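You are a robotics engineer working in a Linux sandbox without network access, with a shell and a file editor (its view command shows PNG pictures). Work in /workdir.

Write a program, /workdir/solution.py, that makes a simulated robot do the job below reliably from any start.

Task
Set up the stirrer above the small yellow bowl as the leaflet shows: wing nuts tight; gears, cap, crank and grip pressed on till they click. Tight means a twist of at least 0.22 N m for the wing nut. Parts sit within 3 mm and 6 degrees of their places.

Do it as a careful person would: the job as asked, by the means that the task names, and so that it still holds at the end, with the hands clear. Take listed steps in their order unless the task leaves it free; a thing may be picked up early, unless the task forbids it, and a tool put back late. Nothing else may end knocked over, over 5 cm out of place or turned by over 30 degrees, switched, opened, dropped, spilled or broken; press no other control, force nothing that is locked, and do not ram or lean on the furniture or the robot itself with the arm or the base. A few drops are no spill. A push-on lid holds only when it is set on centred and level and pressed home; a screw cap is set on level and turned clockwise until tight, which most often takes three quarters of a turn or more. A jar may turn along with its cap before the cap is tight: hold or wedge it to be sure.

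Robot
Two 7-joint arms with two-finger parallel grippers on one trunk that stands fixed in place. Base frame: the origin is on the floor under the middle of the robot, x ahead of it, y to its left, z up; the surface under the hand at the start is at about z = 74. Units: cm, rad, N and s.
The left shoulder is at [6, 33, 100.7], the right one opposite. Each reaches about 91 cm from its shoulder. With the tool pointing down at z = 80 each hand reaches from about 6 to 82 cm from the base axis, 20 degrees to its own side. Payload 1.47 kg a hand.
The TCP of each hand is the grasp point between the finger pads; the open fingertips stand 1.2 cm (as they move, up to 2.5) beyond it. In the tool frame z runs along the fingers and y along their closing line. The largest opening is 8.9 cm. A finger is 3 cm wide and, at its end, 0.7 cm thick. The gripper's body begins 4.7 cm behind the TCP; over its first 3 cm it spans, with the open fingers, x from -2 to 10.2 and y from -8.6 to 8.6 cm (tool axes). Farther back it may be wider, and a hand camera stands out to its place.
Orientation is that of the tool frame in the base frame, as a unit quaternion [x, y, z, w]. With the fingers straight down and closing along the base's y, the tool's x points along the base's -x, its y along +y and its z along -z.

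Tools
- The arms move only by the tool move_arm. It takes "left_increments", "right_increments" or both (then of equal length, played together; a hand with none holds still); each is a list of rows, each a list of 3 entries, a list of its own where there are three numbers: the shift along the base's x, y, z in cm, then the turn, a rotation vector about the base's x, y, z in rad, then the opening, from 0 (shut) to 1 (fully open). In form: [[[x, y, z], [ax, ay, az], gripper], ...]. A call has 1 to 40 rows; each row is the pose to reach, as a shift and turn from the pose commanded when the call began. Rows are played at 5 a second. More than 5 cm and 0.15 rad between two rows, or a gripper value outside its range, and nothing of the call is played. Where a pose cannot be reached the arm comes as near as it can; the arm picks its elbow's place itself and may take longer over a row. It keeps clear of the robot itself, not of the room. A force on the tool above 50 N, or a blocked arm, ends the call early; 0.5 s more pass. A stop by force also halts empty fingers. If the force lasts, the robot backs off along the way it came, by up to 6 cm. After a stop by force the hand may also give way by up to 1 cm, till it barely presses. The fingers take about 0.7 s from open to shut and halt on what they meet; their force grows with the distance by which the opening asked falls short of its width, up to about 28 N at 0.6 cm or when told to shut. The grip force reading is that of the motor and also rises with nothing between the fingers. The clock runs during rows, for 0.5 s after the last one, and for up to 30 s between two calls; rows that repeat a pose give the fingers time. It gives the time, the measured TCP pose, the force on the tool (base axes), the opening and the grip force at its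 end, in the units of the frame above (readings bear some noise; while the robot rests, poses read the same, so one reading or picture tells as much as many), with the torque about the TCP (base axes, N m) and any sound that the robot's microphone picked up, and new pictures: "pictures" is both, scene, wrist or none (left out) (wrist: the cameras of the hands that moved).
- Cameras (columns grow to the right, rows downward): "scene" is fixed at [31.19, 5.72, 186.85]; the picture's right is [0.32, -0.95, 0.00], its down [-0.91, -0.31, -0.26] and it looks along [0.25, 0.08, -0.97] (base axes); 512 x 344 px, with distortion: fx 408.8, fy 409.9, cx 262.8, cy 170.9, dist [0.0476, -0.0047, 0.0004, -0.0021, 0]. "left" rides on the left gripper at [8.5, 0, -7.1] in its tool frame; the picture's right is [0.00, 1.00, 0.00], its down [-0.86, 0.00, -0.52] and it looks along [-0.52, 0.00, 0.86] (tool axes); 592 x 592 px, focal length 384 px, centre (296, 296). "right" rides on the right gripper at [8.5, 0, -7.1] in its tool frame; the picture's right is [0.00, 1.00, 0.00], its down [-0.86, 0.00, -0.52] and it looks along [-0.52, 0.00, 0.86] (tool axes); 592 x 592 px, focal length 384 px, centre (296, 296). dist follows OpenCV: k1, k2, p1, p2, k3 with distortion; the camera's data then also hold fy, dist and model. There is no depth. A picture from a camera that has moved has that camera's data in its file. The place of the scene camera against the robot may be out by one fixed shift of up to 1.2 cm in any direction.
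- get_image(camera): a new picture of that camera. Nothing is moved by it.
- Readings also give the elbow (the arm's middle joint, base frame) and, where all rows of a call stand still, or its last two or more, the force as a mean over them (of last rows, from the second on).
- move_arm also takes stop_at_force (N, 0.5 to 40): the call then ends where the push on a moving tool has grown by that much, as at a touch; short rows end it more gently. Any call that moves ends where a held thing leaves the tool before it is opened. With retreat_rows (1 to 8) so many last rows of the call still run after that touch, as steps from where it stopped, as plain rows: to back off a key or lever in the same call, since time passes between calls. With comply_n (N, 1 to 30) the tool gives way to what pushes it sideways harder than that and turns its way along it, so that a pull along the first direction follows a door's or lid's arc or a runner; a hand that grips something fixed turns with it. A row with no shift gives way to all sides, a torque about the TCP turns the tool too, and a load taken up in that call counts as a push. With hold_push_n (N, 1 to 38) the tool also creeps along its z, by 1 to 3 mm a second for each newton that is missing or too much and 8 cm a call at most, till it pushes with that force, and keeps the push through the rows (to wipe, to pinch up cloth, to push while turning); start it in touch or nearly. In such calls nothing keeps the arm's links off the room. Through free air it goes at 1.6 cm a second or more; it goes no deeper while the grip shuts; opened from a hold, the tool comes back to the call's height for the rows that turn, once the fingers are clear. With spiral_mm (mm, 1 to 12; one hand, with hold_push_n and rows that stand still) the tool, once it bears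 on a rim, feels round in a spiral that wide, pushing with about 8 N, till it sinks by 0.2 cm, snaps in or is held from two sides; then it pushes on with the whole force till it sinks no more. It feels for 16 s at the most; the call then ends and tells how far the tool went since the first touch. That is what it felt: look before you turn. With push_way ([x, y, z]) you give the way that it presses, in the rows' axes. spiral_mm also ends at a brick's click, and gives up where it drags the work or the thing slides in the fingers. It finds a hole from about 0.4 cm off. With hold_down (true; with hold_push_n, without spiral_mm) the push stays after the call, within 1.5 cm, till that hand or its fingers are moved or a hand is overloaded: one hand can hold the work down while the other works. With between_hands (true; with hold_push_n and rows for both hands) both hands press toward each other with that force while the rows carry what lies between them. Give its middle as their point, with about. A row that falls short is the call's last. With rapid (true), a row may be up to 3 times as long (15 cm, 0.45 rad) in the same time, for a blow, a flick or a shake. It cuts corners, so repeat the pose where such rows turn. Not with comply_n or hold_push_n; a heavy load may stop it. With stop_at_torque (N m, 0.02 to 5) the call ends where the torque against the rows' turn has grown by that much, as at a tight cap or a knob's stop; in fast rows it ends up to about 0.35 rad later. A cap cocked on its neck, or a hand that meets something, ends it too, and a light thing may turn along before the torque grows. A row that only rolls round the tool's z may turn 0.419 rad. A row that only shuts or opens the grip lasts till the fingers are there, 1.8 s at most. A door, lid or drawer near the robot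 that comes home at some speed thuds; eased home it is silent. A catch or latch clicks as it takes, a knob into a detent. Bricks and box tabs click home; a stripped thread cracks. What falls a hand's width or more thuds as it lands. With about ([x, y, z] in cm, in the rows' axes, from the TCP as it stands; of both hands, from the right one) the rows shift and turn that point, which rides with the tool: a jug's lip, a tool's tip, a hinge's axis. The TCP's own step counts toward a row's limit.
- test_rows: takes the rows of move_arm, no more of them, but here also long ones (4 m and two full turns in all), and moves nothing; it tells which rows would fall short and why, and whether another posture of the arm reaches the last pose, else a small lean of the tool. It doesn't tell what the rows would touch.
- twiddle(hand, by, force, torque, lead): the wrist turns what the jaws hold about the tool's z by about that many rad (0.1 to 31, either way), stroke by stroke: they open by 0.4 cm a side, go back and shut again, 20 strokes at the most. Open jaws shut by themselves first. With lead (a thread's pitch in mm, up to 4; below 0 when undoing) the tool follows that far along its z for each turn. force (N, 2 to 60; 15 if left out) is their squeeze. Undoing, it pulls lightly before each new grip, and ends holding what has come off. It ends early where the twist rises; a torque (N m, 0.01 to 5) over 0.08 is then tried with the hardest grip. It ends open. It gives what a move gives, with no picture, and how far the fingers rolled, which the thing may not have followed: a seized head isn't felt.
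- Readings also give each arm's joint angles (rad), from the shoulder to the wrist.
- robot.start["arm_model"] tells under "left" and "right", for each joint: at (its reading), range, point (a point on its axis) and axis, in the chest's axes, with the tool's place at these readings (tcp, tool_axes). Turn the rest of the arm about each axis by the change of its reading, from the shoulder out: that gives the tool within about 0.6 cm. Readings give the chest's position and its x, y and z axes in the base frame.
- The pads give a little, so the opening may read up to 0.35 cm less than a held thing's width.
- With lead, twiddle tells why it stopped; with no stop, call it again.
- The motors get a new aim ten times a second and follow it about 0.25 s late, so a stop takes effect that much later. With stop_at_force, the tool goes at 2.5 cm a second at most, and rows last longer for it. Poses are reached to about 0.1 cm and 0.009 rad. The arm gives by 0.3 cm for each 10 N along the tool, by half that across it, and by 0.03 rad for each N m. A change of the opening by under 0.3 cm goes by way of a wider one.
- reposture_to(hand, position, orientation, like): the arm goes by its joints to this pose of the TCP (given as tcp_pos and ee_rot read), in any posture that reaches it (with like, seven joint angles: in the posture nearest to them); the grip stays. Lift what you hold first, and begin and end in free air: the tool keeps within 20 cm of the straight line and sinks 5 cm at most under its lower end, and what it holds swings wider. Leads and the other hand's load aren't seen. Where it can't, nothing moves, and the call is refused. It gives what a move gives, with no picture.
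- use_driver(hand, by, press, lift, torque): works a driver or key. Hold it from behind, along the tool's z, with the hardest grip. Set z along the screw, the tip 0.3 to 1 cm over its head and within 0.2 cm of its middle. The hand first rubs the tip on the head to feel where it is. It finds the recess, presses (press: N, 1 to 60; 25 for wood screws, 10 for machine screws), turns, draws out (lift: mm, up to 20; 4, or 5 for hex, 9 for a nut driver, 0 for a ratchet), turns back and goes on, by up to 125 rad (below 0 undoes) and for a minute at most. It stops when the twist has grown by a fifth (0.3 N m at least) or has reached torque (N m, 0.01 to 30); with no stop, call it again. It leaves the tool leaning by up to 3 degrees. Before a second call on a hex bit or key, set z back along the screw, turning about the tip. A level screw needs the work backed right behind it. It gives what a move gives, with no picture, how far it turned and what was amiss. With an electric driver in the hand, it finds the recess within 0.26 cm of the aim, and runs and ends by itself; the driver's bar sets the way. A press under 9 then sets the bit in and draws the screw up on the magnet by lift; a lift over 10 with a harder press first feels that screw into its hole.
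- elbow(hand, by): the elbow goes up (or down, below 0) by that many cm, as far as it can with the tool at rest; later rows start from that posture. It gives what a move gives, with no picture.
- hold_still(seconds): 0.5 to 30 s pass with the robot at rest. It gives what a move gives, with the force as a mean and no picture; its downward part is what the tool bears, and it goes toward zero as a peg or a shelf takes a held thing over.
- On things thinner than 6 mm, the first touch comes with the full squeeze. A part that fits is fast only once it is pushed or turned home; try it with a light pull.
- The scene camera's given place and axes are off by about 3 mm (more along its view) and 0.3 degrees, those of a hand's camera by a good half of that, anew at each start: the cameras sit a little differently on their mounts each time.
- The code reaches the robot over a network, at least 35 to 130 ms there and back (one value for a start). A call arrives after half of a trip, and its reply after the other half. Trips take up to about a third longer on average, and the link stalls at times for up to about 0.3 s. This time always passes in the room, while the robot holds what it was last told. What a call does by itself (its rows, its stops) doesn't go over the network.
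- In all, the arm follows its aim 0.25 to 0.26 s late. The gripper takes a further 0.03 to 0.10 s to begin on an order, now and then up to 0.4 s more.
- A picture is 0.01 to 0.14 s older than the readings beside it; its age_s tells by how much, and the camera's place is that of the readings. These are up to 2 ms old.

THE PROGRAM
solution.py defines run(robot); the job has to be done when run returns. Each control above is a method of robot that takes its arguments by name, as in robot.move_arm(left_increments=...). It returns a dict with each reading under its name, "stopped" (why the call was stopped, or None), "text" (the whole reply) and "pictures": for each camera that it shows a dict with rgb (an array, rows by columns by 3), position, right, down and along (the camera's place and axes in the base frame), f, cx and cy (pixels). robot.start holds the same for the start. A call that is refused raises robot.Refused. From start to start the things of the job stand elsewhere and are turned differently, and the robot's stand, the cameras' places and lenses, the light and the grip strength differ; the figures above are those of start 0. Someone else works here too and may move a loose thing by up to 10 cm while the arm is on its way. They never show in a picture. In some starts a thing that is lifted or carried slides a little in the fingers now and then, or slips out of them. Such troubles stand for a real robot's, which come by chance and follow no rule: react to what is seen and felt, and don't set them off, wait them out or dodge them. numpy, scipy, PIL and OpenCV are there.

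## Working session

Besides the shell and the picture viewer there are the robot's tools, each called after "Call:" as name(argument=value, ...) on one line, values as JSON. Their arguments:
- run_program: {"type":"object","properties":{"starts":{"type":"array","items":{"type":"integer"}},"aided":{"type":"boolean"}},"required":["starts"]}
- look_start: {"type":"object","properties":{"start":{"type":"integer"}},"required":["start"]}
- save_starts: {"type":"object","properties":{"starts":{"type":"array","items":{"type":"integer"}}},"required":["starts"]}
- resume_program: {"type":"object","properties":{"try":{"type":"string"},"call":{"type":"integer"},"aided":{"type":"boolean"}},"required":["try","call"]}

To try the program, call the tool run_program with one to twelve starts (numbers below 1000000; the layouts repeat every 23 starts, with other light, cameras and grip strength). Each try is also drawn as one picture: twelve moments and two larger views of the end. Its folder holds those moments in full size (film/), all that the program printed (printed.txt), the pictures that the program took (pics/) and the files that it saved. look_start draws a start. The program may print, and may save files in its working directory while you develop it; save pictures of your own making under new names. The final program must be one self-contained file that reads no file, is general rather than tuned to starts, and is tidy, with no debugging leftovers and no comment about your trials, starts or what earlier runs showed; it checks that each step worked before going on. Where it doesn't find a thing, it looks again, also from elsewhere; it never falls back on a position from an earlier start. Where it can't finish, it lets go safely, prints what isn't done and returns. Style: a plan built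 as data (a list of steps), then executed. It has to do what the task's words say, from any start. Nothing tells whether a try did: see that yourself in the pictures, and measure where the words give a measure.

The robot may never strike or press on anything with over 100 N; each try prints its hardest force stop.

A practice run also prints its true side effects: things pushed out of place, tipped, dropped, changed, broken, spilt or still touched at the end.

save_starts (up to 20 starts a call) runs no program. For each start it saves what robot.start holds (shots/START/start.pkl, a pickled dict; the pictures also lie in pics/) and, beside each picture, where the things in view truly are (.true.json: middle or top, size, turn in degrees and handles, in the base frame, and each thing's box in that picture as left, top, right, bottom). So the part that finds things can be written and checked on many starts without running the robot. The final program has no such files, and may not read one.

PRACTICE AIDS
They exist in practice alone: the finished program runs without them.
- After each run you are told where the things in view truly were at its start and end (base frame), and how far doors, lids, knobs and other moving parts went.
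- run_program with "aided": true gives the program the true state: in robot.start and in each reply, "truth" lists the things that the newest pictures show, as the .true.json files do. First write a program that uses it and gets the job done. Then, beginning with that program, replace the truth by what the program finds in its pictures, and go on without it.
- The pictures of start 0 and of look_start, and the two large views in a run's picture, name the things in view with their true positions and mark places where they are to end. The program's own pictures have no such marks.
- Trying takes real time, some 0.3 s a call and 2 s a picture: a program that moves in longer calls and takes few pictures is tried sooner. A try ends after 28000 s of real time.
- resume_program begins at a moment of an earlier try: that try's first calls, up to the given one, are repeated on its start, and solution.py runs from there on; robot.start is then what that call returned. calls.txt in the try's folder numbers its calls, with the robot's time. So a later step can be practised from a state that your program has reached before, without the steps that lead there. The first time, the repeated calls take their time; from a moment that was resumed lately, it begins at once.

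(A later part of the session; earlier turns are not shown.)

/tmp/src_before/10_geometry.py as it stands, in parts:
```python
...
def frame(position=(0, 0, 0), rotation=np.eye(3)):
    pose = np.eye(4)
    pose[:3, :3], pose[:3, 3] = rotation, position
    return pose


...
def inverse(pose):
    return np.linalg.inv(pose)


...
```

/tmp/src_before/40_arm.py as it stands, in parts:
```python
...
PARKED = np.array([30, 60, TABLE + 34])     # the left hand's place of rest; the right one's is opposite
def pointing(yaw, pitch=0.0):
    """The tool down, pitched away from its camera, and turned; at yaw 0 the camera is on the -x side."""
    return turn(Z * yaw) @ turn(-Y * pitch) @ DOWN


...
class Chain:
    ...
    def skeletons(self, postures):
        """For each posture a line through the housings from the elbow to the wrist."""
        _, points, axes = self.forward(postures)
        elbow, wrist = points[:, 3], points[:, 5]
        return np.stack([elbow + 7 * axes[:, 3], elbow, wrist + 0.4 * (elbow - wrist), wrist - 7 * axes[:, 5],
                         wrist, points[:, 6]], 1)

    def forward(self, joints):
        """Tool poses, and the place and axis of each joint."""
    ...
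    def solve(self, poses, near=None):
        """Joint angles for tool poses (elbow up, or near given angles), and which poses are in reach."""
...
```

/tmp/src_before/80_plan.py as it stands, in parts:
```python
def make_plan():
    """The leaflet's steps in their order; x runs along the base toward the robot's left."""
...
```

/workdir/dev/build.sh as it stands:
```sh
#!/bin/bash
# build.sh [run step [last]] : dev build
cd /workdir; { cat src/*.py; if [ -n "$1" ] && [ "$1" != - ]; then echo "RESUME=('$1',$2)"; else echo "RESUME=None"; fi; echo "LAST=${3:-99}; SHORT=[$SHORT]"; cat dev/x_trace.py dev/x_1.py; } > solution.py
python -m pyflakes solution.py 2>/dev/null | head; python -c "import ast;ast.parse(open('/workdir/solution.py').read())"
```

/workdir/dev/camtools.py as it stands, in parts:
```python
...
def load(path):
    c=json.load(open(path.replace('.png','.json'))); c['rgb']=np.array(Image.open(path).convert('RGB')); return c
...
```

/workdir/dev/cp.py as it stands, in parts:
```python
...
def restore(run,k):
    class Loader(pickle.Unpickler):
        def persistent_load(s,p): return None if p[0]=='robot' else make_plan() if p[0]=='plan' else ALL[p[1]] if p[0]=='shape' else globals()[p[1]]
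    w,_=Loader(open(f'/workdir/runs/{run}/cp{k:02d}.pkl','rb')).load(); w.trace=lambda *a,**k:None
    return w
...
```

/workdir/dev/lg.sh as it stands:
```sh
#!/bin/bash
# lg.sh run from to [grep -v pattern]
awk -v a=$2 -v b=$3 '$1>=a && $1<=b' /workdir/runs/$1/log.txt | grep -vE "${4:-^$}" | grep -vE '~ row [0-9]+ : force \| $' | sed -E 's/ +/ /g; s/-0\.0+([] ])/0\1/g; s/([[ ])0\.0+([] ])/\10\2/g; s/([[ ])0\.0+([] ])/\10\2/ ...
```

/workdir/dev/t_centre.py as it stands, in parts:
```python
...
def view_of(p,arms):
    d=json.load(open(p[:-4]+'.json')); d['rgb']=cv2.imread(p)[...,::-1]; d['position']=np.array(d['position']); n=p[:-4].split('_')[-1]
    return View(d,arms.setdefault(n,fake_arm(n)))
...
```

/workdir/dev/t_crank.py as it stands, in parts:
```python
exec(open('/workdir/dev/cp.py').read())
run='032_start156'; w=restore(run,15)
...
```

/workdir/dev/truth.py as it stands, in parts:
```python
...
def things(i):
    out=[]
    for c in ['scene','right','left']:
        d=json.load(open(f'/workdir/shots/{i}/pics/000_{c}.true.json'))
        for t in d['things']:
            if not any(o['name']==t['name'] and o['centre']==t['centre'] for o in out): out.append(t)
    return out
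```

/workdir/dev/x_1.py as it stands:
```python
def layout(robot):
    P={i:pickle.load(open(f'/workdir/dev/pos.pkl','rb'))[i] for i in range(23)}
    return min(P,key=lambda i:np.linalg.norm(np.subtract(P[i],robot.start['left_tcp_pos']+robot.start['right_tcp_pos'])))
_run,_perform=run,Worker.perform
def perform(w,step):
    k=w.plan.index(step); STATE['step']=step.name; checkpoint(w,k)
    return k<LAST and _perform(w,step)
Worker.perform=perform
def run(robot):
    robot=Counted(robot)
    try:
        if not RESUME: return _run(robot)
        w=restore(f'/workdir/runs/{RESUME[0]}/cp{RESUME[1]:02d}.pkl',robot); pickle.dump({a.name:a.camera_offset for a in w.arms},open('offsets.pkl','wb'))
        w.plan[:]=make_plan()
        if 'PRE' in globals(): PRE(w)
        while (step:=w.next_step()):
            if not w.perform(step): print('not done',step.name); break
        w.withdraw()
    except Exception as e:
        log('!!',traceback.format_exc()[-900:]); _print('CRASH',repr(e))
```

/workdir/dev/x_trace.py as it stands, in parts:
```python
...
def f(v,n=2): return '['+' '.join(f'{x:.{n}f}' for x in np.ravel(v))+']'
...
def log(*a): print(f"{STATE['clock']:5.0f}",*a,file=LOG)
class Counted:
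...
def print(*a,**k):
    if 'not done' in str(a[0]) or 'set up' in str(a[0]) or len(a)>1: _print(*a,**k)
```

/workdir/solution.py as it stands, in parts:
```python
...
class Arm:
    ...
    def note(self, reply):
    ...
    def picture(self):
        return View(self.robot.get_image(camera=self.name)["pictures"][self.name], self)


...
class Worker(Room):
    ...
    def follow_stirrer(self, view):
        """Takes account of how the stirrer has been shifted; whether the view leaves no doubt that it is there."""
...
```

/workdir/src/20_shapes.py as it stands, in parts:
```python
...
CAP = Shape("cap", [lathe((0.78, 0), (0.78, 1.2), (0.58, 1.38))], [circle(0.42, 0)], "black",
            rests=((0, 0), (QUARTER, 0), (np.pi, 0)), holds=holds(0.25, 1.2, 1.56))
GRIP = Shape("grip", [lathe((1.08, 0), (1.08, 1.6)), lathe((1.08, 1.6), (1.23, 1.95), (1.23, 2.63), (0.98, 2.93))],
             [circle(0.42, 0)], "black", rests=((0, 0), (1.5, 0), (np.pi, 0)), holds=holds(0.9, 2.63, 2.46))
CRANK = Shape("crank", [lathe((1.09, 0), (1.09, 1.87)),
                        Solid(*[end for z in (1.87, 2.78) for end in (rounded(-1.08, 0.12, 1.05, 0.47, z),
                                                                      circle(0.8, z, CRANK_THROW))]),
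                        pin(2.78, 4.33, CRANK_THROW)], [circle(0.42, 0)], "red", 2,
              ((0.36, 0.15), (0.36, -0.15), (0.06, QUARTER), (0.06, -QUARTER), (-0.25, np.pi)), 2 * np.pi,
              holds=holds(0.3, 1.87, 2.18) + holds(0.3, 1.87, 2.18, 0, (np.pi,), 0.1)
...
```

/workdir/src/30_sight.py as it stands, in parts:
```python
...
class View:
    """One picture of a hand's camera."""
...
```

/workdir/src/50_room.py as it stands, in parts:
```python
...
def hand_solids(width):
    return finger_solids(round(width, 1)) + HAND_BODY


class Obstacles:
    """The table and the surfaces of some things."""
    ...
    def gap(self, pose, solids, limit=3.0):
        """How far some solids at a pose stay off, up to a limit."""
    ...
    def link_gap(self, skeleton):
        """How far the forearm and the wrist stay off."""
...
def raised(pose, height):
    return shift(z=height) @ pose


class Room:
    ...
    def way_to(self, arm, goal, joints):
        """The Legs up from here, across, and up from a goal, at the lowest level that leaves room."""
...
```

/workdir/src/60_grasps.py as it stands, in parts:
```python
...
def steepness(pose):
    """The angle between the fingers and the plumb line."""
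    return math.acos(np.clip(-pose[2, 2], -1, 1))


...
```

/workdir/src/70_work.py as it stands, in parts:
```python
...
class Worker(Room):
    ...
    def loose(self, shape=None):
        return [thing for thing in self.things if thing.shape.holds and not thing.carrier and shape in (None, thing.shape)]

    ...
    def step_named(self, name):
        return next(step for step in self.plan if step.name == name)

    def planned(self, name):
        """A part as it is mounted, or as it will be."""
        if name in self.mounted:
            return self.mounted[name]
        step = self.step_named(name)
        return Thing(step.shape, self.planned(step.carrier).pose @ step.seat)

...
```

View /workdir/pics/a.png

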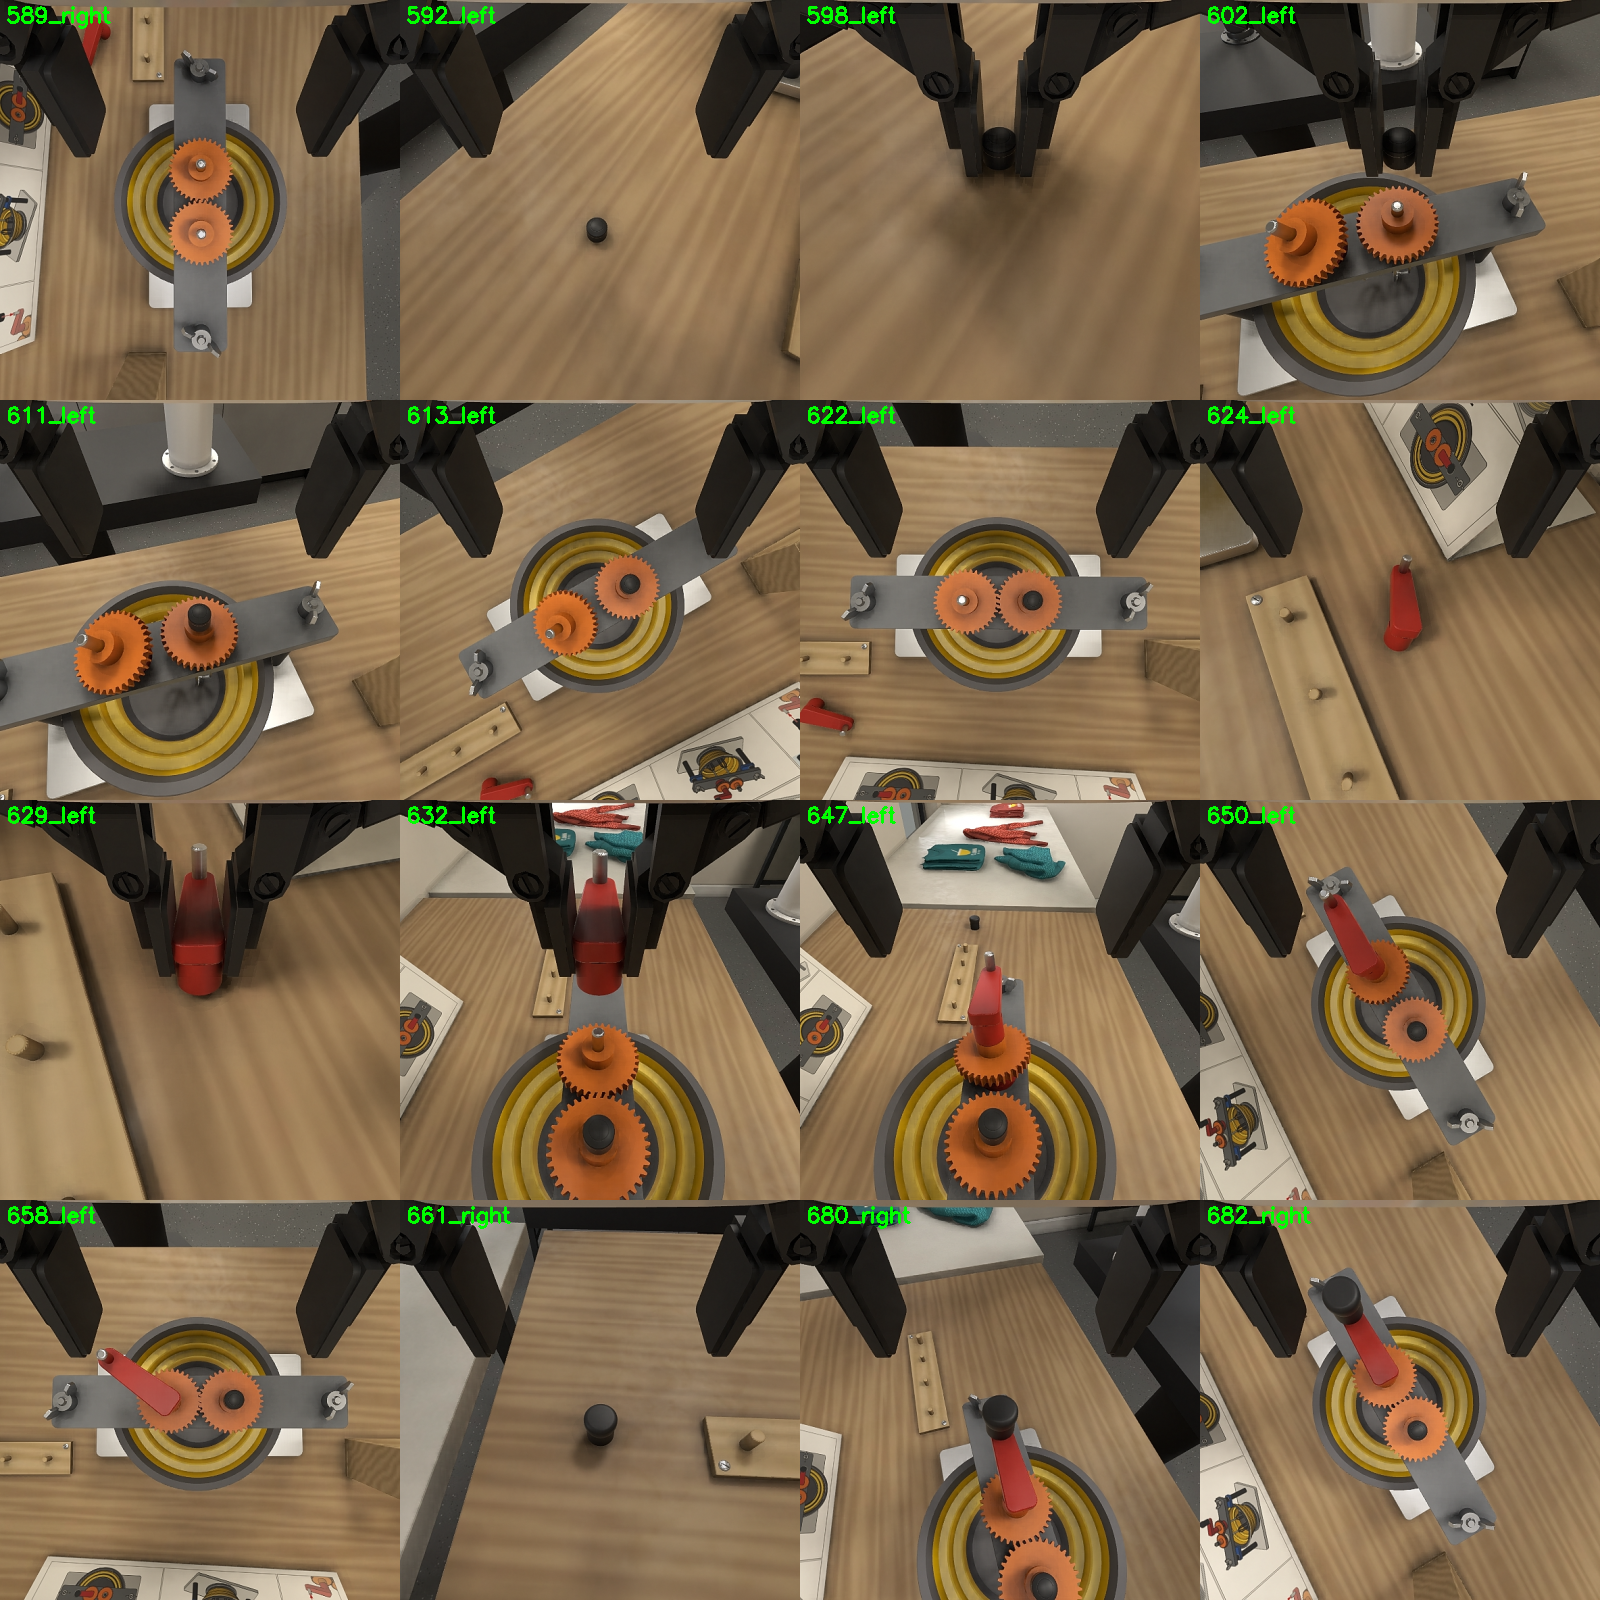

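```bash
cd /workdir; grep -H -i "aslant" runs/*/printed.txt runs/*/log.txt | cut -c1-120; echo; grep -H -E " T (red|white) beater .* ([5-9]|1[0-9]|2[0-9])$" runs/0[23]*/log.txt | awk -F'[][]' '{split($2,a,","); if (a[3]>83.5 && a[3]<86.5) print}' | awk -F: '{if(c[$1]++<2)print}' | cut -c1-140 | head -60; head -20 dev/t_lean.py; cat dev/x_cock.py; sed -n 505,545p runs/036_start406/calls.txt | tr '\n' ';'
```

```text
runs/033_start310/printed.txt:crank: the red beater stood aslant
runs/036_start406/printed.txt:cap: the red beater stood aslant
runs/036_start406/printed.txt:crank: the red beater stood aslant
runs/030_start139/log.txt: 1051 !! the red beater stood aslant
runs/031_start153/log.txt: 1086 !! the white beater stood aslant
runs/031_start153/log.txt: 1228 !! the red beater stood aslant
runs/031_start154/log.txt:  901 !! the white beater stood aslant
runs/031_start154/log.txt:  961 !! the red beater stood aslant
runs/031_start154/log.txt: 1087 !! the red beater stood aslant
runs/031_start154/log.txt: 1148 !! the red beater stood aslant
runs/031_start155/log.txt: 1001 !! the red beater stood aslant
runs/031_start155/log.txt: 1067 !! the white beater stood aslant
runs/032_start156/log.txt: 1472 !! the red beater stood aslant
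runs/032_start156/log.txt: 1503 !! the red beater stood aslant
runs/032_start156/log.txt: 1525 !! the red beater stood aslant
runs/032_start157/log.txt: 1144 !! the red beater stood aslant
runs/032_start158/log.txt: 1009 !! the red beater stood aslant
runs/032_start158/log.txt: 1122 !! the red beater stood aslant
runs/032_start158/log.txt: 1178 !! the red beater stood aslant
runs/032_start159/log.txt:  960 !! the white beater stood aslant
runs/032_start159/log.txt: 1069 !! the white beater stood aslant
runs/032_start159/log.txt: 1292 !! the red beater stood aslant

runs/028_start122/log.txt:  962       T red beater [49.8, 13.4, 85.4] -151.0 13
runs/028_start122/log.txt: 1002       T red beater [50.0, 13.5, 85.6] -155.0 18
runs/029_start139/log.txt: 1030       T white beater [63.3, 24.8, 85.0] 16.0 14
runs/031_start153/log.txt: 1008       T red beater [54.9, 16.2, 85.5] -100.0 15
runs/031_start153/log.txt: 1062       T white beater [53.6, 21.8, 85.0] -120.0 14
runs/031_start154/log.txt:  880       T white beater [51.1, 29.8, 85.1] -87.0 15
runs/031_start154/log.txt:  940       T red beater [51.7, 25.0, 85.5] -72.0 14
runs/031_start155/log.txt:  980       T red beater [54.0, 19.5, 85.5] 27.0 15
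runs/031_start155/log.txt: 1046       T white beater [54.1, 24.7, 85.0] 33.0 13
runs/032_start156/log.txt:  921       T white beater [64.6, 26.0, 85.0] 88.0 14
runs/032_start156/log.txt: 1449       T red beater [64.5, 20.5, 85.5] 175.0 14
runs/032_start157/log.txt: 1125       T red beater [50.0, 17.8, 85.5] -88.0 15
runs/032_start158/log.txt:  991       T red beater [50.4, 27.3, 85.5] -91.0 12
runs/032_start158/log.txt: 1101       T red beater [50.4, 27.6, 85.5] -103.0 15
runs/032_start159/log.txt:  942       T white beater [49.8, 22.2, 85.0] -163.0 13
runs/032_start159/log.txt: 1048       T white beater [50.4, 23.0, 84.9] -143.0 12
exec(open('/workdir/dev/base.py').read())
def leans(beater,turns):
    for yaw in np.arange(16)*np.pi/8:
        edge=beater.pose@turn(Z*yaw)@shift(x=1.96)
        for a in turns:
            for t in (0.2,0.3):
                yield edge@turn(Y*t)@inverse(edge)@turned_about(beater.pose,a)
out=[]
for run in sys.argv[1:]:
    S=shots(run)[0]; done=set(); s=run[4:]+':'
    for sh in S:
        if sh['tag'] not in('mounted','held') or sh['shape'] not in('gear','cap','crank','grip') or sh['n'] in done: continue
        done.add(sh['n']); v=sh['view']; v.arm.camera_error=sh['err']; v.arm.tint=sh['tint']
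        last=[x for x in S if x['n']==sh['n']][-1]
        T=[Thing(SH[n],p) for n,p in last['things']]
        for b in [t for t in T if t.shape in (WHITE,RED)]:
            st=[t for t in T if t is not b and t.pose[2,3]>b.pose[2,3]+1 and t.pose[2,3]<b.pose[2,3]+7 and (np.linalg.norm((t.pose-b.pose)[:2,3])<1 or t.shape is GRIP and b.shape is RED)]
            if not st or b.pose[2,3]<85: continue
            whole=joined([b]+st); O=[t for t in T if t is not b and t not in st]
            n=len(outline(whole,v,O)[0])
_let=Worker.let_go; COCKED=set(); RNG=np.random.default_rng(int(time.time()*1000)%2**31)
def let(w,arm,opening,height):
    s=STATE['step']
    if arm.snapped and arm.held and arm.held.shape in (GEAR,CAP,CRANK,GRIP) and s not in COCKED and s in('left gear','right gear','cap','crank','grip'):
        COCKED.add(s); b=w.mounted['white beater' if s in('left gear','cap') else 'red beater']
        out=0 if b.shape is WHITE else np.pi
        yaw=yaw_of(w.base.pose)+out+RNG.uniform(-2.6,2.6); edge=frame(b.pose[:3,3])@turn(Z*yaw)@shift(x=FLANGE); start=arm.pose; held=arm.held.pose
        arm.follow([edge@turn(Y*a)@inverse(edge)@start for a in np.r_[np.linspace(0.02,0.27,14),0.27]],stop_at_force=7)
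        log('COCK',s,f'{np.degrees(yaw):.0f}',dd(arm.pose,start),f(arm.force,1),f(arm.torque))
        part=arm.held; _let(w,arm,opening,height); part.pose=held
    else: _let(w,arm,opening,height)
Worker.let_go=let
505 937.7 s move_arm;506 940.1 s move_arm;507 941.9 s move_arm;508 943.0 s move_arm;509 944.4 s move_arm;510 945.4 s move_arm;511 945.5 s get_image;512 948.0 s reposture_to;513 948.0 s get_image;514 952.8 s reposture_to;515 955.3 s reposture_to;516 955.4 s get_image;517 957.5 s move_arm;518 958.4 s move_arm;519 959.4 s move_arm;520 962.1 s move_arm;521 963.3 s move_arm;522 963.3 s get_image;523 964.6 s move_arm;524 971.2 s move_arm;525 971.3 s get_image;526 973.6 s move_arm;527 975.3 s move_arm;528 976.3 s move_arm;529 977.4 s move_arm;530 979.1 s move_arm;531 981.9 s move_arm;532 983.6 s move_arm;533 984.6 s move_arm;534 986.0 s move_arm;535 987.2 s move_arm;536 987.2 s get_image;537 990.9 s reposture_to;538 991.0 s get_image;539 995.8 s reposture_to;540 999.4 s reposture_to;541 999.5 s get_image;542 1001.5 s move_arm;543 1002.5 s move_arm;544 1003.4 s move_arm;545 1006.1 s move_arm;
```

```bash
cd /workdir; python - <<'EOF'
import re
c=[l.split() for l in open('runs/036_start406/calls.txt')]
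import glob
P=sorted((int(p.split('/')[-1].split('_')[0]),p.split('_')[-1][:-4]) for p in glob.glob('runs/036_start406/pics/*.png') if '/000' not in p)
G=[x for x in c if x[-1]=='get_image']
print(len(P),len(G))
m={g[0]:p for g,p in zip(G,P)}
for x in c[515:]: print(x[0],x[1],x[3][:4],m.get(x[0],''),end='; ')
EOF
```

```text
104 104
516 955.4 get_ (566, 'right'); 517 957.5 move ; 518 958.4 move ; 519 959.4 move ; 520 962.1 move ; 521 963.3 move ; 522 963.3 get_ (572, 'right'); 523 964.6 move ; 524 971.2 move ; 525 971.3 get_ (575, 'right'); 526 973.6 move ; 527 975.3 move ; 528 976.3 move ; 529 977.4 move ; 530 979.1 move ; 531 981.9 move ; 532 983.6 move ; 533 984.6 move ; 534 986.0 move ; 535 987.2 move ; 536 987.2 get_ (587, 'right'); 537 990.9 repo ; 538 991.0 get_ (589, 'right'); 539 995.8 repo ; 540 999.4 repo ; 541 999.5 get_ (592, 'left'); 542 1001.5 move ; 543 1002.5 move ; 544 1003.4 move ; 545 1006.1 move ; 546 1007.1 move ; 547 1007.2 get_ (598, 'left'); 548 1008.5 move ; 549 1010.4 move ; 550 1013.6 move ; 551 1013.6 get_ (602, 'left'); 552 1016.1 move ; 553 1017.9 move ; 554 1019.9 move ; 555 1021.4 move ; 556 1023.1 move ; 557 1024.7 move ; 558 1026.1 move ; 559 1027.3 move ; 560 1027.4 get_ (611, 'left'); 561 1030.6 repo ; 562 1030.7 get_ (613, 'left'); 563 1036.1 repo ; 564 1037.5 move ; 565 1040.3 move ; 566 1044.0 move ; 567 1045.8 move ; 568 1047.0 move ; 569 1048.7 repo ; 570 1048.8 get_ (622, 'left'); 571 1054.0 repo ; 572 1054.1 get_ (624, 'left'); 573 1055.4 move ; 574 1056.4 move ; 575 1059.0 move ; 576 1060.1 move ; 577 1060.2 get_ (629, 'left'); 578 1061.5 move ; 579 1068.4 move ; 580 1068.5 get_ (632, 'left'); 581 1070.9 move ; 582 1072.6 move ; 583 1074.7 move ; 584 1075.7 move ; 585 1077.8 move ; 586 1078.8 move ; 587 1080.6 move ; 588 1081.5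 move ; 589 1083.3 move ; 590 1085.3 move ; 591 1087.0 move ; 592 1088.0 move ; 593 1089.3 move ; 594 1090.5 move ; 595 1090.6 get_ (647, 'left'); 596 1093.9 repo ; 597 1094.0 get_ (650, 'left'); 598 1099.6 repo ; 599 1101.0 move ; 600 1103.8 move ; 601 1107.3 move ; 602 1109.1 move ; 603 1110.3 move ; 604 1111.9 repo ; 605 1111.9 get_ (658, 'left'); 606 1116.1 repo ; 607 1118.7 repo ; 608 1118.7 get_ (661, 'right'); 609 1120.8 move ; 610 1121.7 move ; 611 1124.4 move ; 612 1125.4 move ; 613 1125.5 get_ (666, 'right'); 614 1126.8 move ; 615 1130.5 move ; 616 1130.5 get_ (669, 'right'); 617 1133.1 move ; 618 1134.9 move ; 619 1135.9 move ; 620 1137.7 move ; 621 1139.5 move ; 622 1141.1 move ; 623 1143.9 move ; 624 1144.9 move ; 625 1146.3 move ; 626 1147.5 move ; 627 1147.5 get_ (680, 'right'); 628 1151.4 repo ; 629 1151.5 get_ (682, 'right'); 630 1155.6 repo ; 631 1155.7 get_ (685, 'right'); 632 1160.5 repo ; 
```

```bash
cd /workdir; python - <<'EOF'
import cv2,numpy as np,glob
r='/workdir/runs/036_start406/pics/'
N=[('563_left',0),('587_right',0),('589_right',0),('622_left',0),('632_left',0),('658_left',0),('682_right',0),('685_right',0)]
ims=[]
for n,_ in N:
    im=cv2.imread(r+n+'.png')[::-1,::-1]; f=im.astype(float)
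    m=(f[...,2]>1.5*f[...,1])&(f[...,1]>1.25*f[...,0])&(f[...,2]>150); m[:100]=0
    ys,xs=np.nonzero(cv2.erode(m.astype(np.uint8),np.ones((5,5)))); cy,cx=int(np.median(ys)),int(np.median(xs))
    im=cv2.copyMakeBorder(np.ascontiguousarray(im),110,110,110,110,0)[cy:cy+220,cx:cx+220]
    im=cv2.resize(im,(440,440),interpolation=cv2.INTER_CUBIC); cv2.putText(im,n,(6,22),0,.7,(0,255,0),2); ims.append(im)
cv2.imwrite('/workdir/pics/a.png',np.vstack([np.hstack(ims[i:i+4]) for i in range(0,len(ims),4)]))
EOF
dev/lg.sh 028_start122 925 1005 'stirrer|carrier|way' | head -50; echo; dev/lg.sh 029_start139 1005 1032 'stirrer |carrier|way' | head -30
```

```text
933 hover crank d[0 .03 0][0 0 -.2] edge .73 col .96 #69
938 closed crank w 2.20 F[-.3 .1 0]
938 anchor crank d[.01 .04 0][.2 .3 1.0] edge .64 col .93 #70
947 held crank d[-.01 -.03 .02][0 0 -.1] edge .69 col .83 #71
952 above crank d[-.01 .02 .03][.1 .1 .1] w 2.20 F[-.1 -.2 -.4]
954 sunk crank d[.01 .01 -.01][-.2 -.2 .1] w 2.20 F[.2 -.8 .4]
956 sunk crank d[-.04 .05 .04][.1 .1 .1] w 2.20 F[-.4 -.3 .3]
958 ~ row 5 : force | heard: snap
958 sunk crank d[.05 .01 .67][.1 -.1 0] w 2.20 F[0 -.6 1.0]
962 T red beater [49.8, 13.4, 85.4] -151.0 13
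962 T white beater [49.3, 18.5, 84.4] 8.0 0
962 T beater gear [49.3, 12.2, 90.7] 32.0 13
962 T beater gear [49.3, 18.5, 90.3] 59.0 0
962 T spindle cap [49.3, 18.5, 92.1] 163.0 0
962 mounted crank d[-.06 -.01 .05][-.6 -.4 1.7] edge .14 col .40 #72
962 == cp16 call 502 grip
962 route .1 grip left True hold 0 cost .06 steep 0 open 4.5 at [49.6 -6.4 74.0]
972 hover grip d[.03 .07 0][0 0 0] edge .72 col .77 #73
977 closed grip w 2.47 F[-.1 -.2 .1]
977 anchor grip d[.01 .02 0][0 0 0] edge .63 col .82 #74
981 T crank grip [49.8, 7.8, 101.7] -113.0 0
981 held grip d[-.02 0 0][0 0 0] edge .60 col .61 #75
981 turned crank d[-.29 .01 .01][0 -.1 -13.5] edge .23 col .33 #75
987 above grip d[.04 .06 .01][.4 -.2 0] w 2.47 F[1.2 .3 .3]
989 sunk grip d[-.03 .04 -.01][.2 .3 0] w 2.47 F[.2 -.5 -.8]
991 sunk grip d[.02 -.02 .05][-.1 -.1 -.1] w 2.47 F[-.2 -.6 .1]
993 sunk grip d[.09 -.07 .23][-.2 -.2 .1] w 2.47 F[.9 0 1.3]
995 pressed 10 grip d[.15 -.35 -.59][-.7 -.6 -.1] w 2.47 F[.7 -2.4 6.7]
997 pressed 14 grip d[.07 -.37 -1.97][-.8 -.3 -.1] w 2.45 F[.1 -3.0 6.6]
1002 T red beater [50.0, 13.5, 85.6] -155.0 18
1002 T beater gear [49.1, 12.0, 90.8] 28.0 18
1002 T crank grip [49.9, 7.7, 101.7] -143.0 2
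1002 held grip d[-.02 .05 -.05][0 0 0] edge .72 col .91 #76
1002 turned crank d[0 -.04 0][0 0 .9] edge .12 col .21 #76

1009 closed gear w 2.03 F[.1 .3 -.1]
1009 anchor gear d[.04 .01 0][0 0 0] edge .38 col .38 #67
1014 T beater gear [62.9, 19.6, 101.7] 102.0 0
1014 held gear d[-.01 .01 -.01][0 0 0] edge .42 col .38 #68
1020 above gear d[.04 0 -.01][.4 0 -.3] w 2.03 F[.4 .5 -.4]
1022 sunk gear d[.09 0 -.01][0 -.2 .3] w 2.03 F[.1 -.7 -.3]
1024 sunk gear d[.01 -.05 -.07][.1 .4 -.2] w 2.03 F[-.1 .2 -.1]
1026 ~ row 5 : force | heard: snap
1026 sunk gear d[.03 -.01 .60][.1 0 -.1] w 2.03 F[-.6 -.2 -1.1]
1030 T red beater [63.1, 19.3, 84.9] 21.0 0
1030 T white beater [63.3, 24.8, 85.0] 16.0 14
1030 T beater gear [63.1, 19.3, 90.3] 75.0 0
1030 T beater gear [61.9, 25.0, 90.8] -160.0 14
1030 mounted gear d[.05 -.05 .04][0 .3 0] edge .36 col .81 #69
1030 == cp14 call 536 cap
1030 route .3 cap left True hold 0 cost .26 steep 0 open 3.6 at [34.6 -25.6 74.0]
```

View /workdir/pics/a.png

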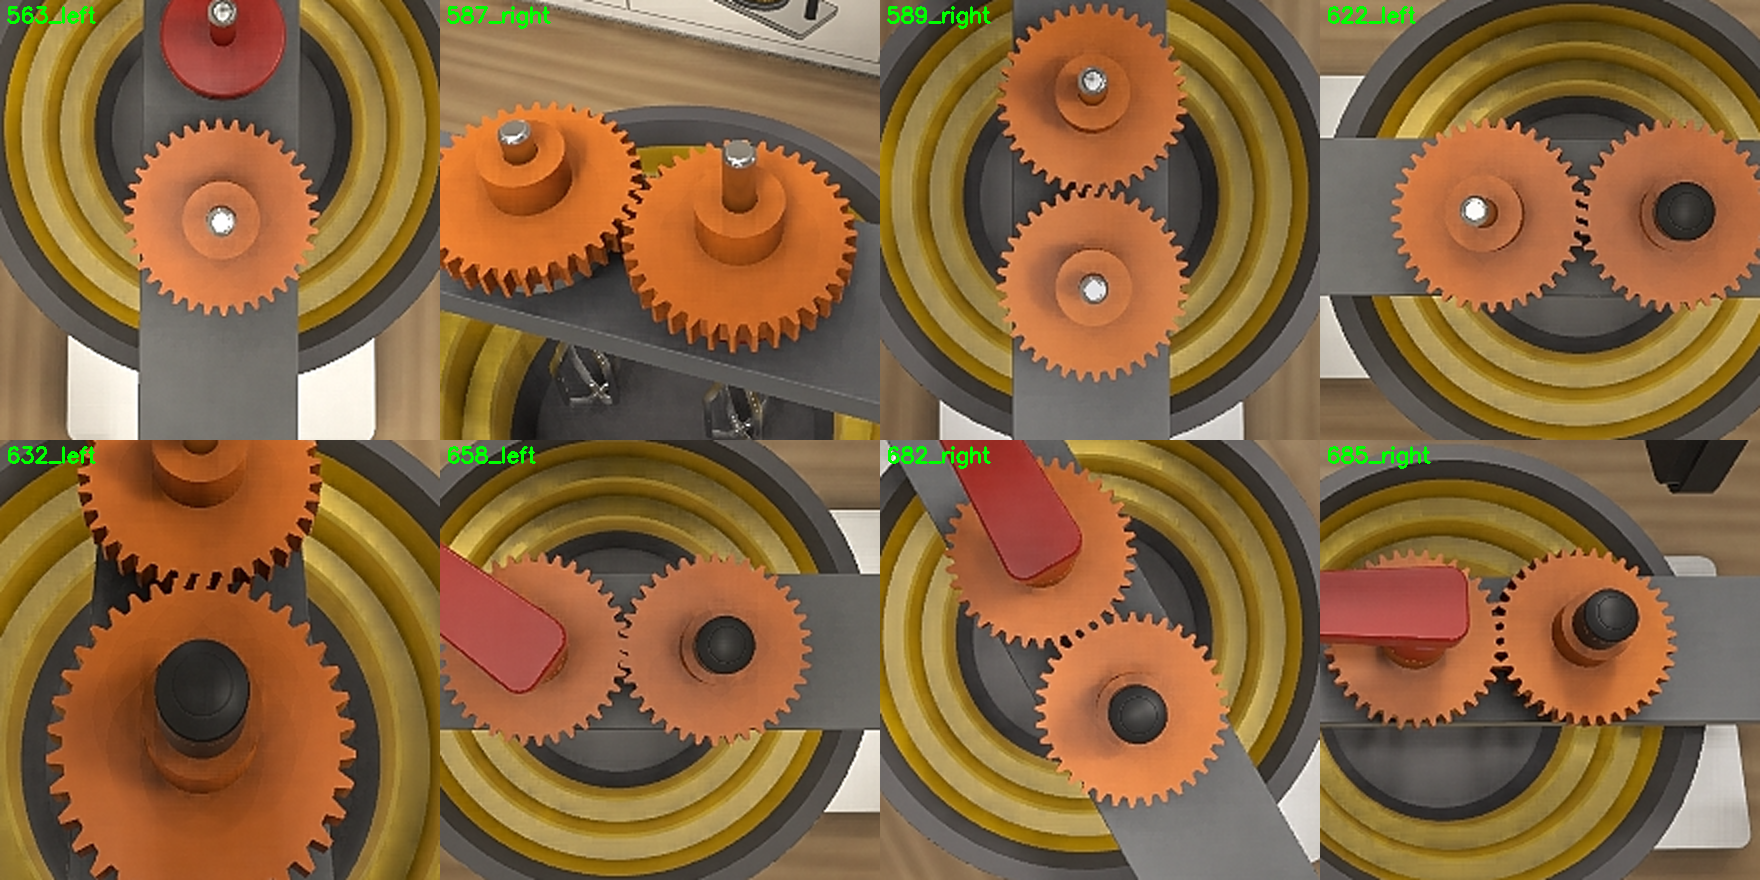

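Call:
save_starts(starts=[406])

```text
shots/406: start.pkl, pics/000_scene.true.json, pics/000_right.true.json, pics/000_left.true.json
```

```bash
cd /workdir; cat dev/cp.py; ls runs/037_start406
```

```text
exec(open('/workdir/dev/base.py').read())
import time
ALL=dict(SH); ALL[POST.name]=POST
def restore(run,k):
    class Loader(pickle.Unpickler):
        def persistent_load(s,p): return None if p[0]=='robot' else make_plan() if p[0]=='plan' else ALL[p[1]] if p[0]=='shape' else globals()[p[1]]
    w,_=Loader(open(f'/workdir/runs/{run}/cp{k:02d}.pkl','rb')).load(); w.trace=lambda *a,**k:None
    return w
def show(w):
    for t in w.things: print(' ',t.shape.name,t.heart.round(1),'z',t.pose[:3,2].round(2),'yaw %.0f'%np.degrees(yaw_of(t.pose)),'m %.2f'%t.merit,'on' if t.carrier else '')
calls.txt
cp00.pkl
cp01.pkl
film
film.png
log.txt
offsets.pkl
pics
printed.txt
shots.pkl
solution.py
v001.png
v002.png
v003.png
v004.png
v005.png
v006.png
v007.png
views.pkl
```

```bash
cd /workdir; export OMP_NUM_THREADS=1 OPENBLAS_NUM_THREADS=1; cat > dev/t_swing.py <<'EOF'
exec(open('/workdir/dev/cp.py').read())
w=restore('037_start406',1); w.plan=make_plan()
for t in w.loose(): 
    if t.shape not in (CAP,CRANK,GRIP): w.things.remove(t)
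for s in w.plan[1:w.plan.index(w.step_named('cap'))]:
    t=w.planned(s.name); t.carrier=w.mounted[s.carrier]; w.mounted[s.name]=t; w.things.append(t)
def tool(n,arm):
    d=json.load(open(f'/workdir/runs/036_start406/pics/{n}.json')); d['rgb']=np.zeros((592,592,3)); d['position']=np.array(d['position']); return View(d,arm).tool
arm=w.left; arm.width=8.88
park=frame(PARKED)@pointing(np.pi+0.8); arm.pose=park; arm.joints=arm.chain.solve(park)[0][0]
goal=tool('592_left',arm); j=arm.chain.solve(goal)[0][0]; print(goal[:3,3],steepness(goal),arm.joints,j)
for dj in (0,2*np.pi,-2*np.pi):
    jj=j.copy(); jj[6]+=dj
    if abs(jj[6])>3.2: continue
    up,ac,dn=w.way_to(arm,goal,jj); print('legs',len(up.postures),len(ac.postures),len(dn.postures),up.gap,ac.gap,dn.gap)
    O=Obstacles([w.mounted['red beater'],w.mounted['right gear']]); P,pts,_=arm.chain.forward(ac.postures)
    for p,sk in list(zip(P,arm.chain.skeletons(ac.postures)))[::2]: print(p[:3,3].round(1),f'{O.gap(p,hand_solids(8.88),12):.1f} {O.link_gap(sk):.1f}')
# with the cap
g=tool('598_left',arm); h=tool('602_left',arm); print('grasp',g[:3,3],'hover',h[:3,3])
cap=w.loose(CAP)[0]; arm.width=1.5; arm.held=cap; arm.grasp=inverse(cap.pose)@g
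arm.pose=raised(g,4); arm.joints=arm.chain.solve(arm.pose,near=j)[0][0]; jj=arm.chain.solve(h)[0][0]
up,ac,dn=w.way_to(arm,h,jj); print('legs',len(up.postures),len(ac.postures),len(dn.postures),up.gap,ac.gap,dn.gap,arm.joints,jj)
P=arm.chain.forward(ac.postures)[0]
for p,sk in list(zip(P,arm.chain.skeletons(ac.postures)))[::2]: print(p[:3,3].round(1),f'{O.gap(p,hand_solids(1.5),12):.1f} {O.link_gap(sk):.1f}')
EOF
python dev/t_swing.py
```

```text
[ 45.662 -20.827  85.847] 0.005004490046153305 [-0.844 -0.396  0.     2.107 -0.     1.431 -0.044] [ 0.936  0.806  0.     1.179  0.     1.157 -0.102]
legs 1 86 1 3.0 3.0 3.0
[ 30.  60. 108.] 12.0 49.8
[ 31.7  59.6 107.9] 12.0 49.9
[ 33.4  59.1 107.9] 12.0 50.1
[ 35.1  58.4 107.8] 12.0 50.2
[ 36.8  57.7 107.6] 12.0 50.3
[ 38.5  56.9 107.5] 12.0 50.4
[ 40.2  56.  107.3] 12.0 50.4
[ 41.8  55.  107.1] 12.0 50.5
[ 43.5  53.9 106.9] 12.0 50.5
[ 45.1  52.7 106.7] 12.0 50.5
[ 46.6  51.4 106.4] 12.0 50.4
[ 48.2  50.  106.1] 12.0 50.4
[ 49.6  48.5 105.8] 12.0 50.3
[ 51.   46.9 105.4] 12.0 50.1
[ 52.4  45.2 105.1] 12.0 49.8
[ 53.7  43.5 104.7] 12.0 49.4
[ 54.9  41.6 104.3] 12.0 49.0
[ 56.   39.6 103.8] 12.0 48.5
[ 57.   37.6 103.4] 12.0 48.1
[ 58.   35.5 102.9] 12.0 47.6
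[ 58.8  33.3 102.4] 12.0 47.1
[ 59.5  31.1 101.9] 10.0 46.6
[ 60.2  28.8 101.3] 7.9 46.0
[ 60.7  26.5 100.8] 6.3 45.4
[ 61.1  24.  100.2] 5.7 44.9
[61.4 21.6 99.6] 5.1 44.2
[61.6 19.1 98.9] 4.5 43.6
[61.6 16.6 98.3] 4.8 43.0
[61.6 14.1 97.6] 5.0 42.3
[61.3 11.5 96.9] 5.5 41.6
[61.   8.9 96.2] 5.9 40.9
[60.5  6.4 95.5] 6.2 40.2
[59.9  3.8 94.7] 7.3 39.4
[59.2  1.3 94. ] 8.5 38.6
[58.3 -1.3 93.2] 9.8 37.9
[57.3 -3.8 92.4] 11.6 37.1
[56.2 -6.2 91.6] 12.0 36.2
[54.9 -8.6 90.7] 12.0 35.4
[ 53.5 -11.   89.9] 12.0 34.5
[ 52.  -13.3  89. ] 12.0 33.7
[ 50.3 -15.6  88.1] 12.0 32.8
[ 48.5 -17.7  87.2] 12.0 31.9
[ 46.6 -19.8  86.3] 11.1 31.0
grasp [ 45.485 -20.902  76.706] hover [54.274 21.933 99.648]
legs 10 49 1 3.0 3.0 3.0 [ 0.938  0.862  0.001  1.232  0.     1.047 -0.099] [ 0.227  0.071 -0.     1.871 -0.005  1.204 -0.026]
[ 45.5 -20.9  92.7] 12.0 37.4
[ 46.7 -19.3  93.2] 12.0 37.9
[ 47.9 -17.6  93.7] 12.0 38.4
[ 49.  -15.9  94.2] 12.0 38.9
[ 50.1 -14.2  94.6] 12.0 39.3
[ 51.  -12.5  95.1] 12.0 39.8
[ 51.9 -10.7  95.5] 12.0 40.2
[52.7 -8.9 95.9] 12.0 40.6
[53.4 -7.  96.3] 12.0 41.0
[54.1 -5.2 96.7] 12.0 41.3
[54.6 -3.3 97. ] 12.0 41.7
[55.1 -1.4 97.3] 12.0 42.0
[55.5  0.4 97.6] 8.1 42.3
[55.8  2.3 97.9] 8.6 42.6
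[56.   4.2 98.2] 7.1 42.9
[56.2  6.  98.4] 5.8 43.1
[56.3  7.9 98.7] 5.8 43.4
[56.3  9.7 98.9] 5.0 43.6
[56.2 11.6 99.1] 3.6 43.7
[56.  13.4 99.2] 3.5 43.9
[55.8 15.1 99.3] 3.6 44.0
[55.5 16.9 99.5] 3.7 44.1
[55.2 18.6 99.5] 3.8 44.2
[54.8 20.3 99.6] 3.8 44.3
[54.3 21.9 99.6] 4.0 44.3
```

```bash
cd /workdir; cat > dev/x_pop.py <<'EOF'
def tilts(r):
    return ' '.join(f"{t['name']}{t['centre']} {t['yaw']} {t['tilt']};" for t in r.get('truth') or [] if 'beater' in t['name'] or 'base' in t['name'])
def spy(s,n):
    def call(**k):
        STATE['calls']+=1; r=getattr(s._r,n)(**k)
        if n!='get_image': log('  SPY',n,f(r['left_tcp_pos'],1),f(r['left_ft_force'],1),tilts(s._r.get_image(camera='scene')))
        return r
    return call
Counted.__getattr__=spy
def PRE(w):
    for t in w.loose():
        if t.shape not in (CAP,CRANK,GRIP): w.things.remove(t)
    for s in w.plan[1:w.plan.index(w.step_named('cap'))]:
        t=w.planned(s.name); t.carrier=w.mounted[s.carrier]; w.mounted[s.name]=t; w.things.append(t)
    r=w.robot.hold_still(seconds=WAIT)
    for a in w.arms: a.note(r); a.opening=a.width; a.held=None
    w.active=w.right; w.follow_stirrer(w.right.picture())
WAIT=0.5
EOF
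bash dev/build.sh 037_start406 1 16; cat dev/x_pop.py >> solution.py
```

```text
(no output)
```

Call:
resume_program(try="036_start406", call=538, aided=true)

```text
start 406: the program ran to its end; ended at 1202 s after 210 calls; force stops 0; side effects: none; picture: runs/039_start406/film.png
truly, at the start (base frame, cm): stirrer base middle [54.3, 18.9, 81.7], turned -90.0 degrees; small folding bowl middle [44.2, 59.1, 78.1], turned 159.0 degrees; stirrer bridge middle [38.6, 13.1, 74.6], turned -82.0 degrees; red beater middle [75.6, 42.5, 75.7], turned 100.0 degrees; long pillar middle [29.7, 2.6, 78.1], turned -93.0 degrees; rim clamp middle [78.7, -17.1, 74.5], turned 74.0 degrees; short spacer middle [70.7, 7.5, 75.1], turned -168.0 degrees; white beater middle [74.0, 31.5, 75.7], turned 144.0 degrees; long pillar middle [58.2, -7.2, 78.1], turned -109.0 degrees; rim clamp middle [36.9, -19.9, 74.5], turned 131.0 degrees; short spacer middle [38.4, -13.8, 75.1], turned -58.0 degrees; wing nut middle [68.9, 1.0, 75.1], turned 14.0 degrees; wing nut middle [76.3, -9.6, 75.1], turned 150.0 degrees; beater gear middle [44.3, -31.1, 75.0], turned -121.0 degrees; beater gear middle [49.5, -2.1, 75.0], turned 157.0 degrees; spindle cap middle [45.5, -21.0, 74.7], turned 105.0 degrees
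truly, at the end (base frame, cm): stirrer base middle [54.2, 18.9, 81.7], turned -90.0 degrees; small folding bowl middle [54.0, 18.9, 79.5], turned 85.0 degrees; stirrer bridge middle [54.3, 19.0, 87.3], turned 90.0 degrees; long pillar middle [54.2, 31.8, 79.5], turned 3.0 degrees; rim clamp middle [54.2, 30.5, 84.0], turned -90.0 degrees; wing nut middle [54.2, 31.7, 89.8], turned -129.0 degrees; wing nut middle [54.2, 6.1, 89.1], turned -142.0 degrees; beater gear middle [54.3, 16.2, 90.3], turned -17.0 degrees; beater gear middle [54.3, 21.8, 90.3], turned -55.0 degrees; spindle cap middle [54.3, 21.8, 92.1], turned -64.0 degrees; stirrer crank middle [52.8, 14.4, 93.5], turned -131.0 degrees
not done grip
```

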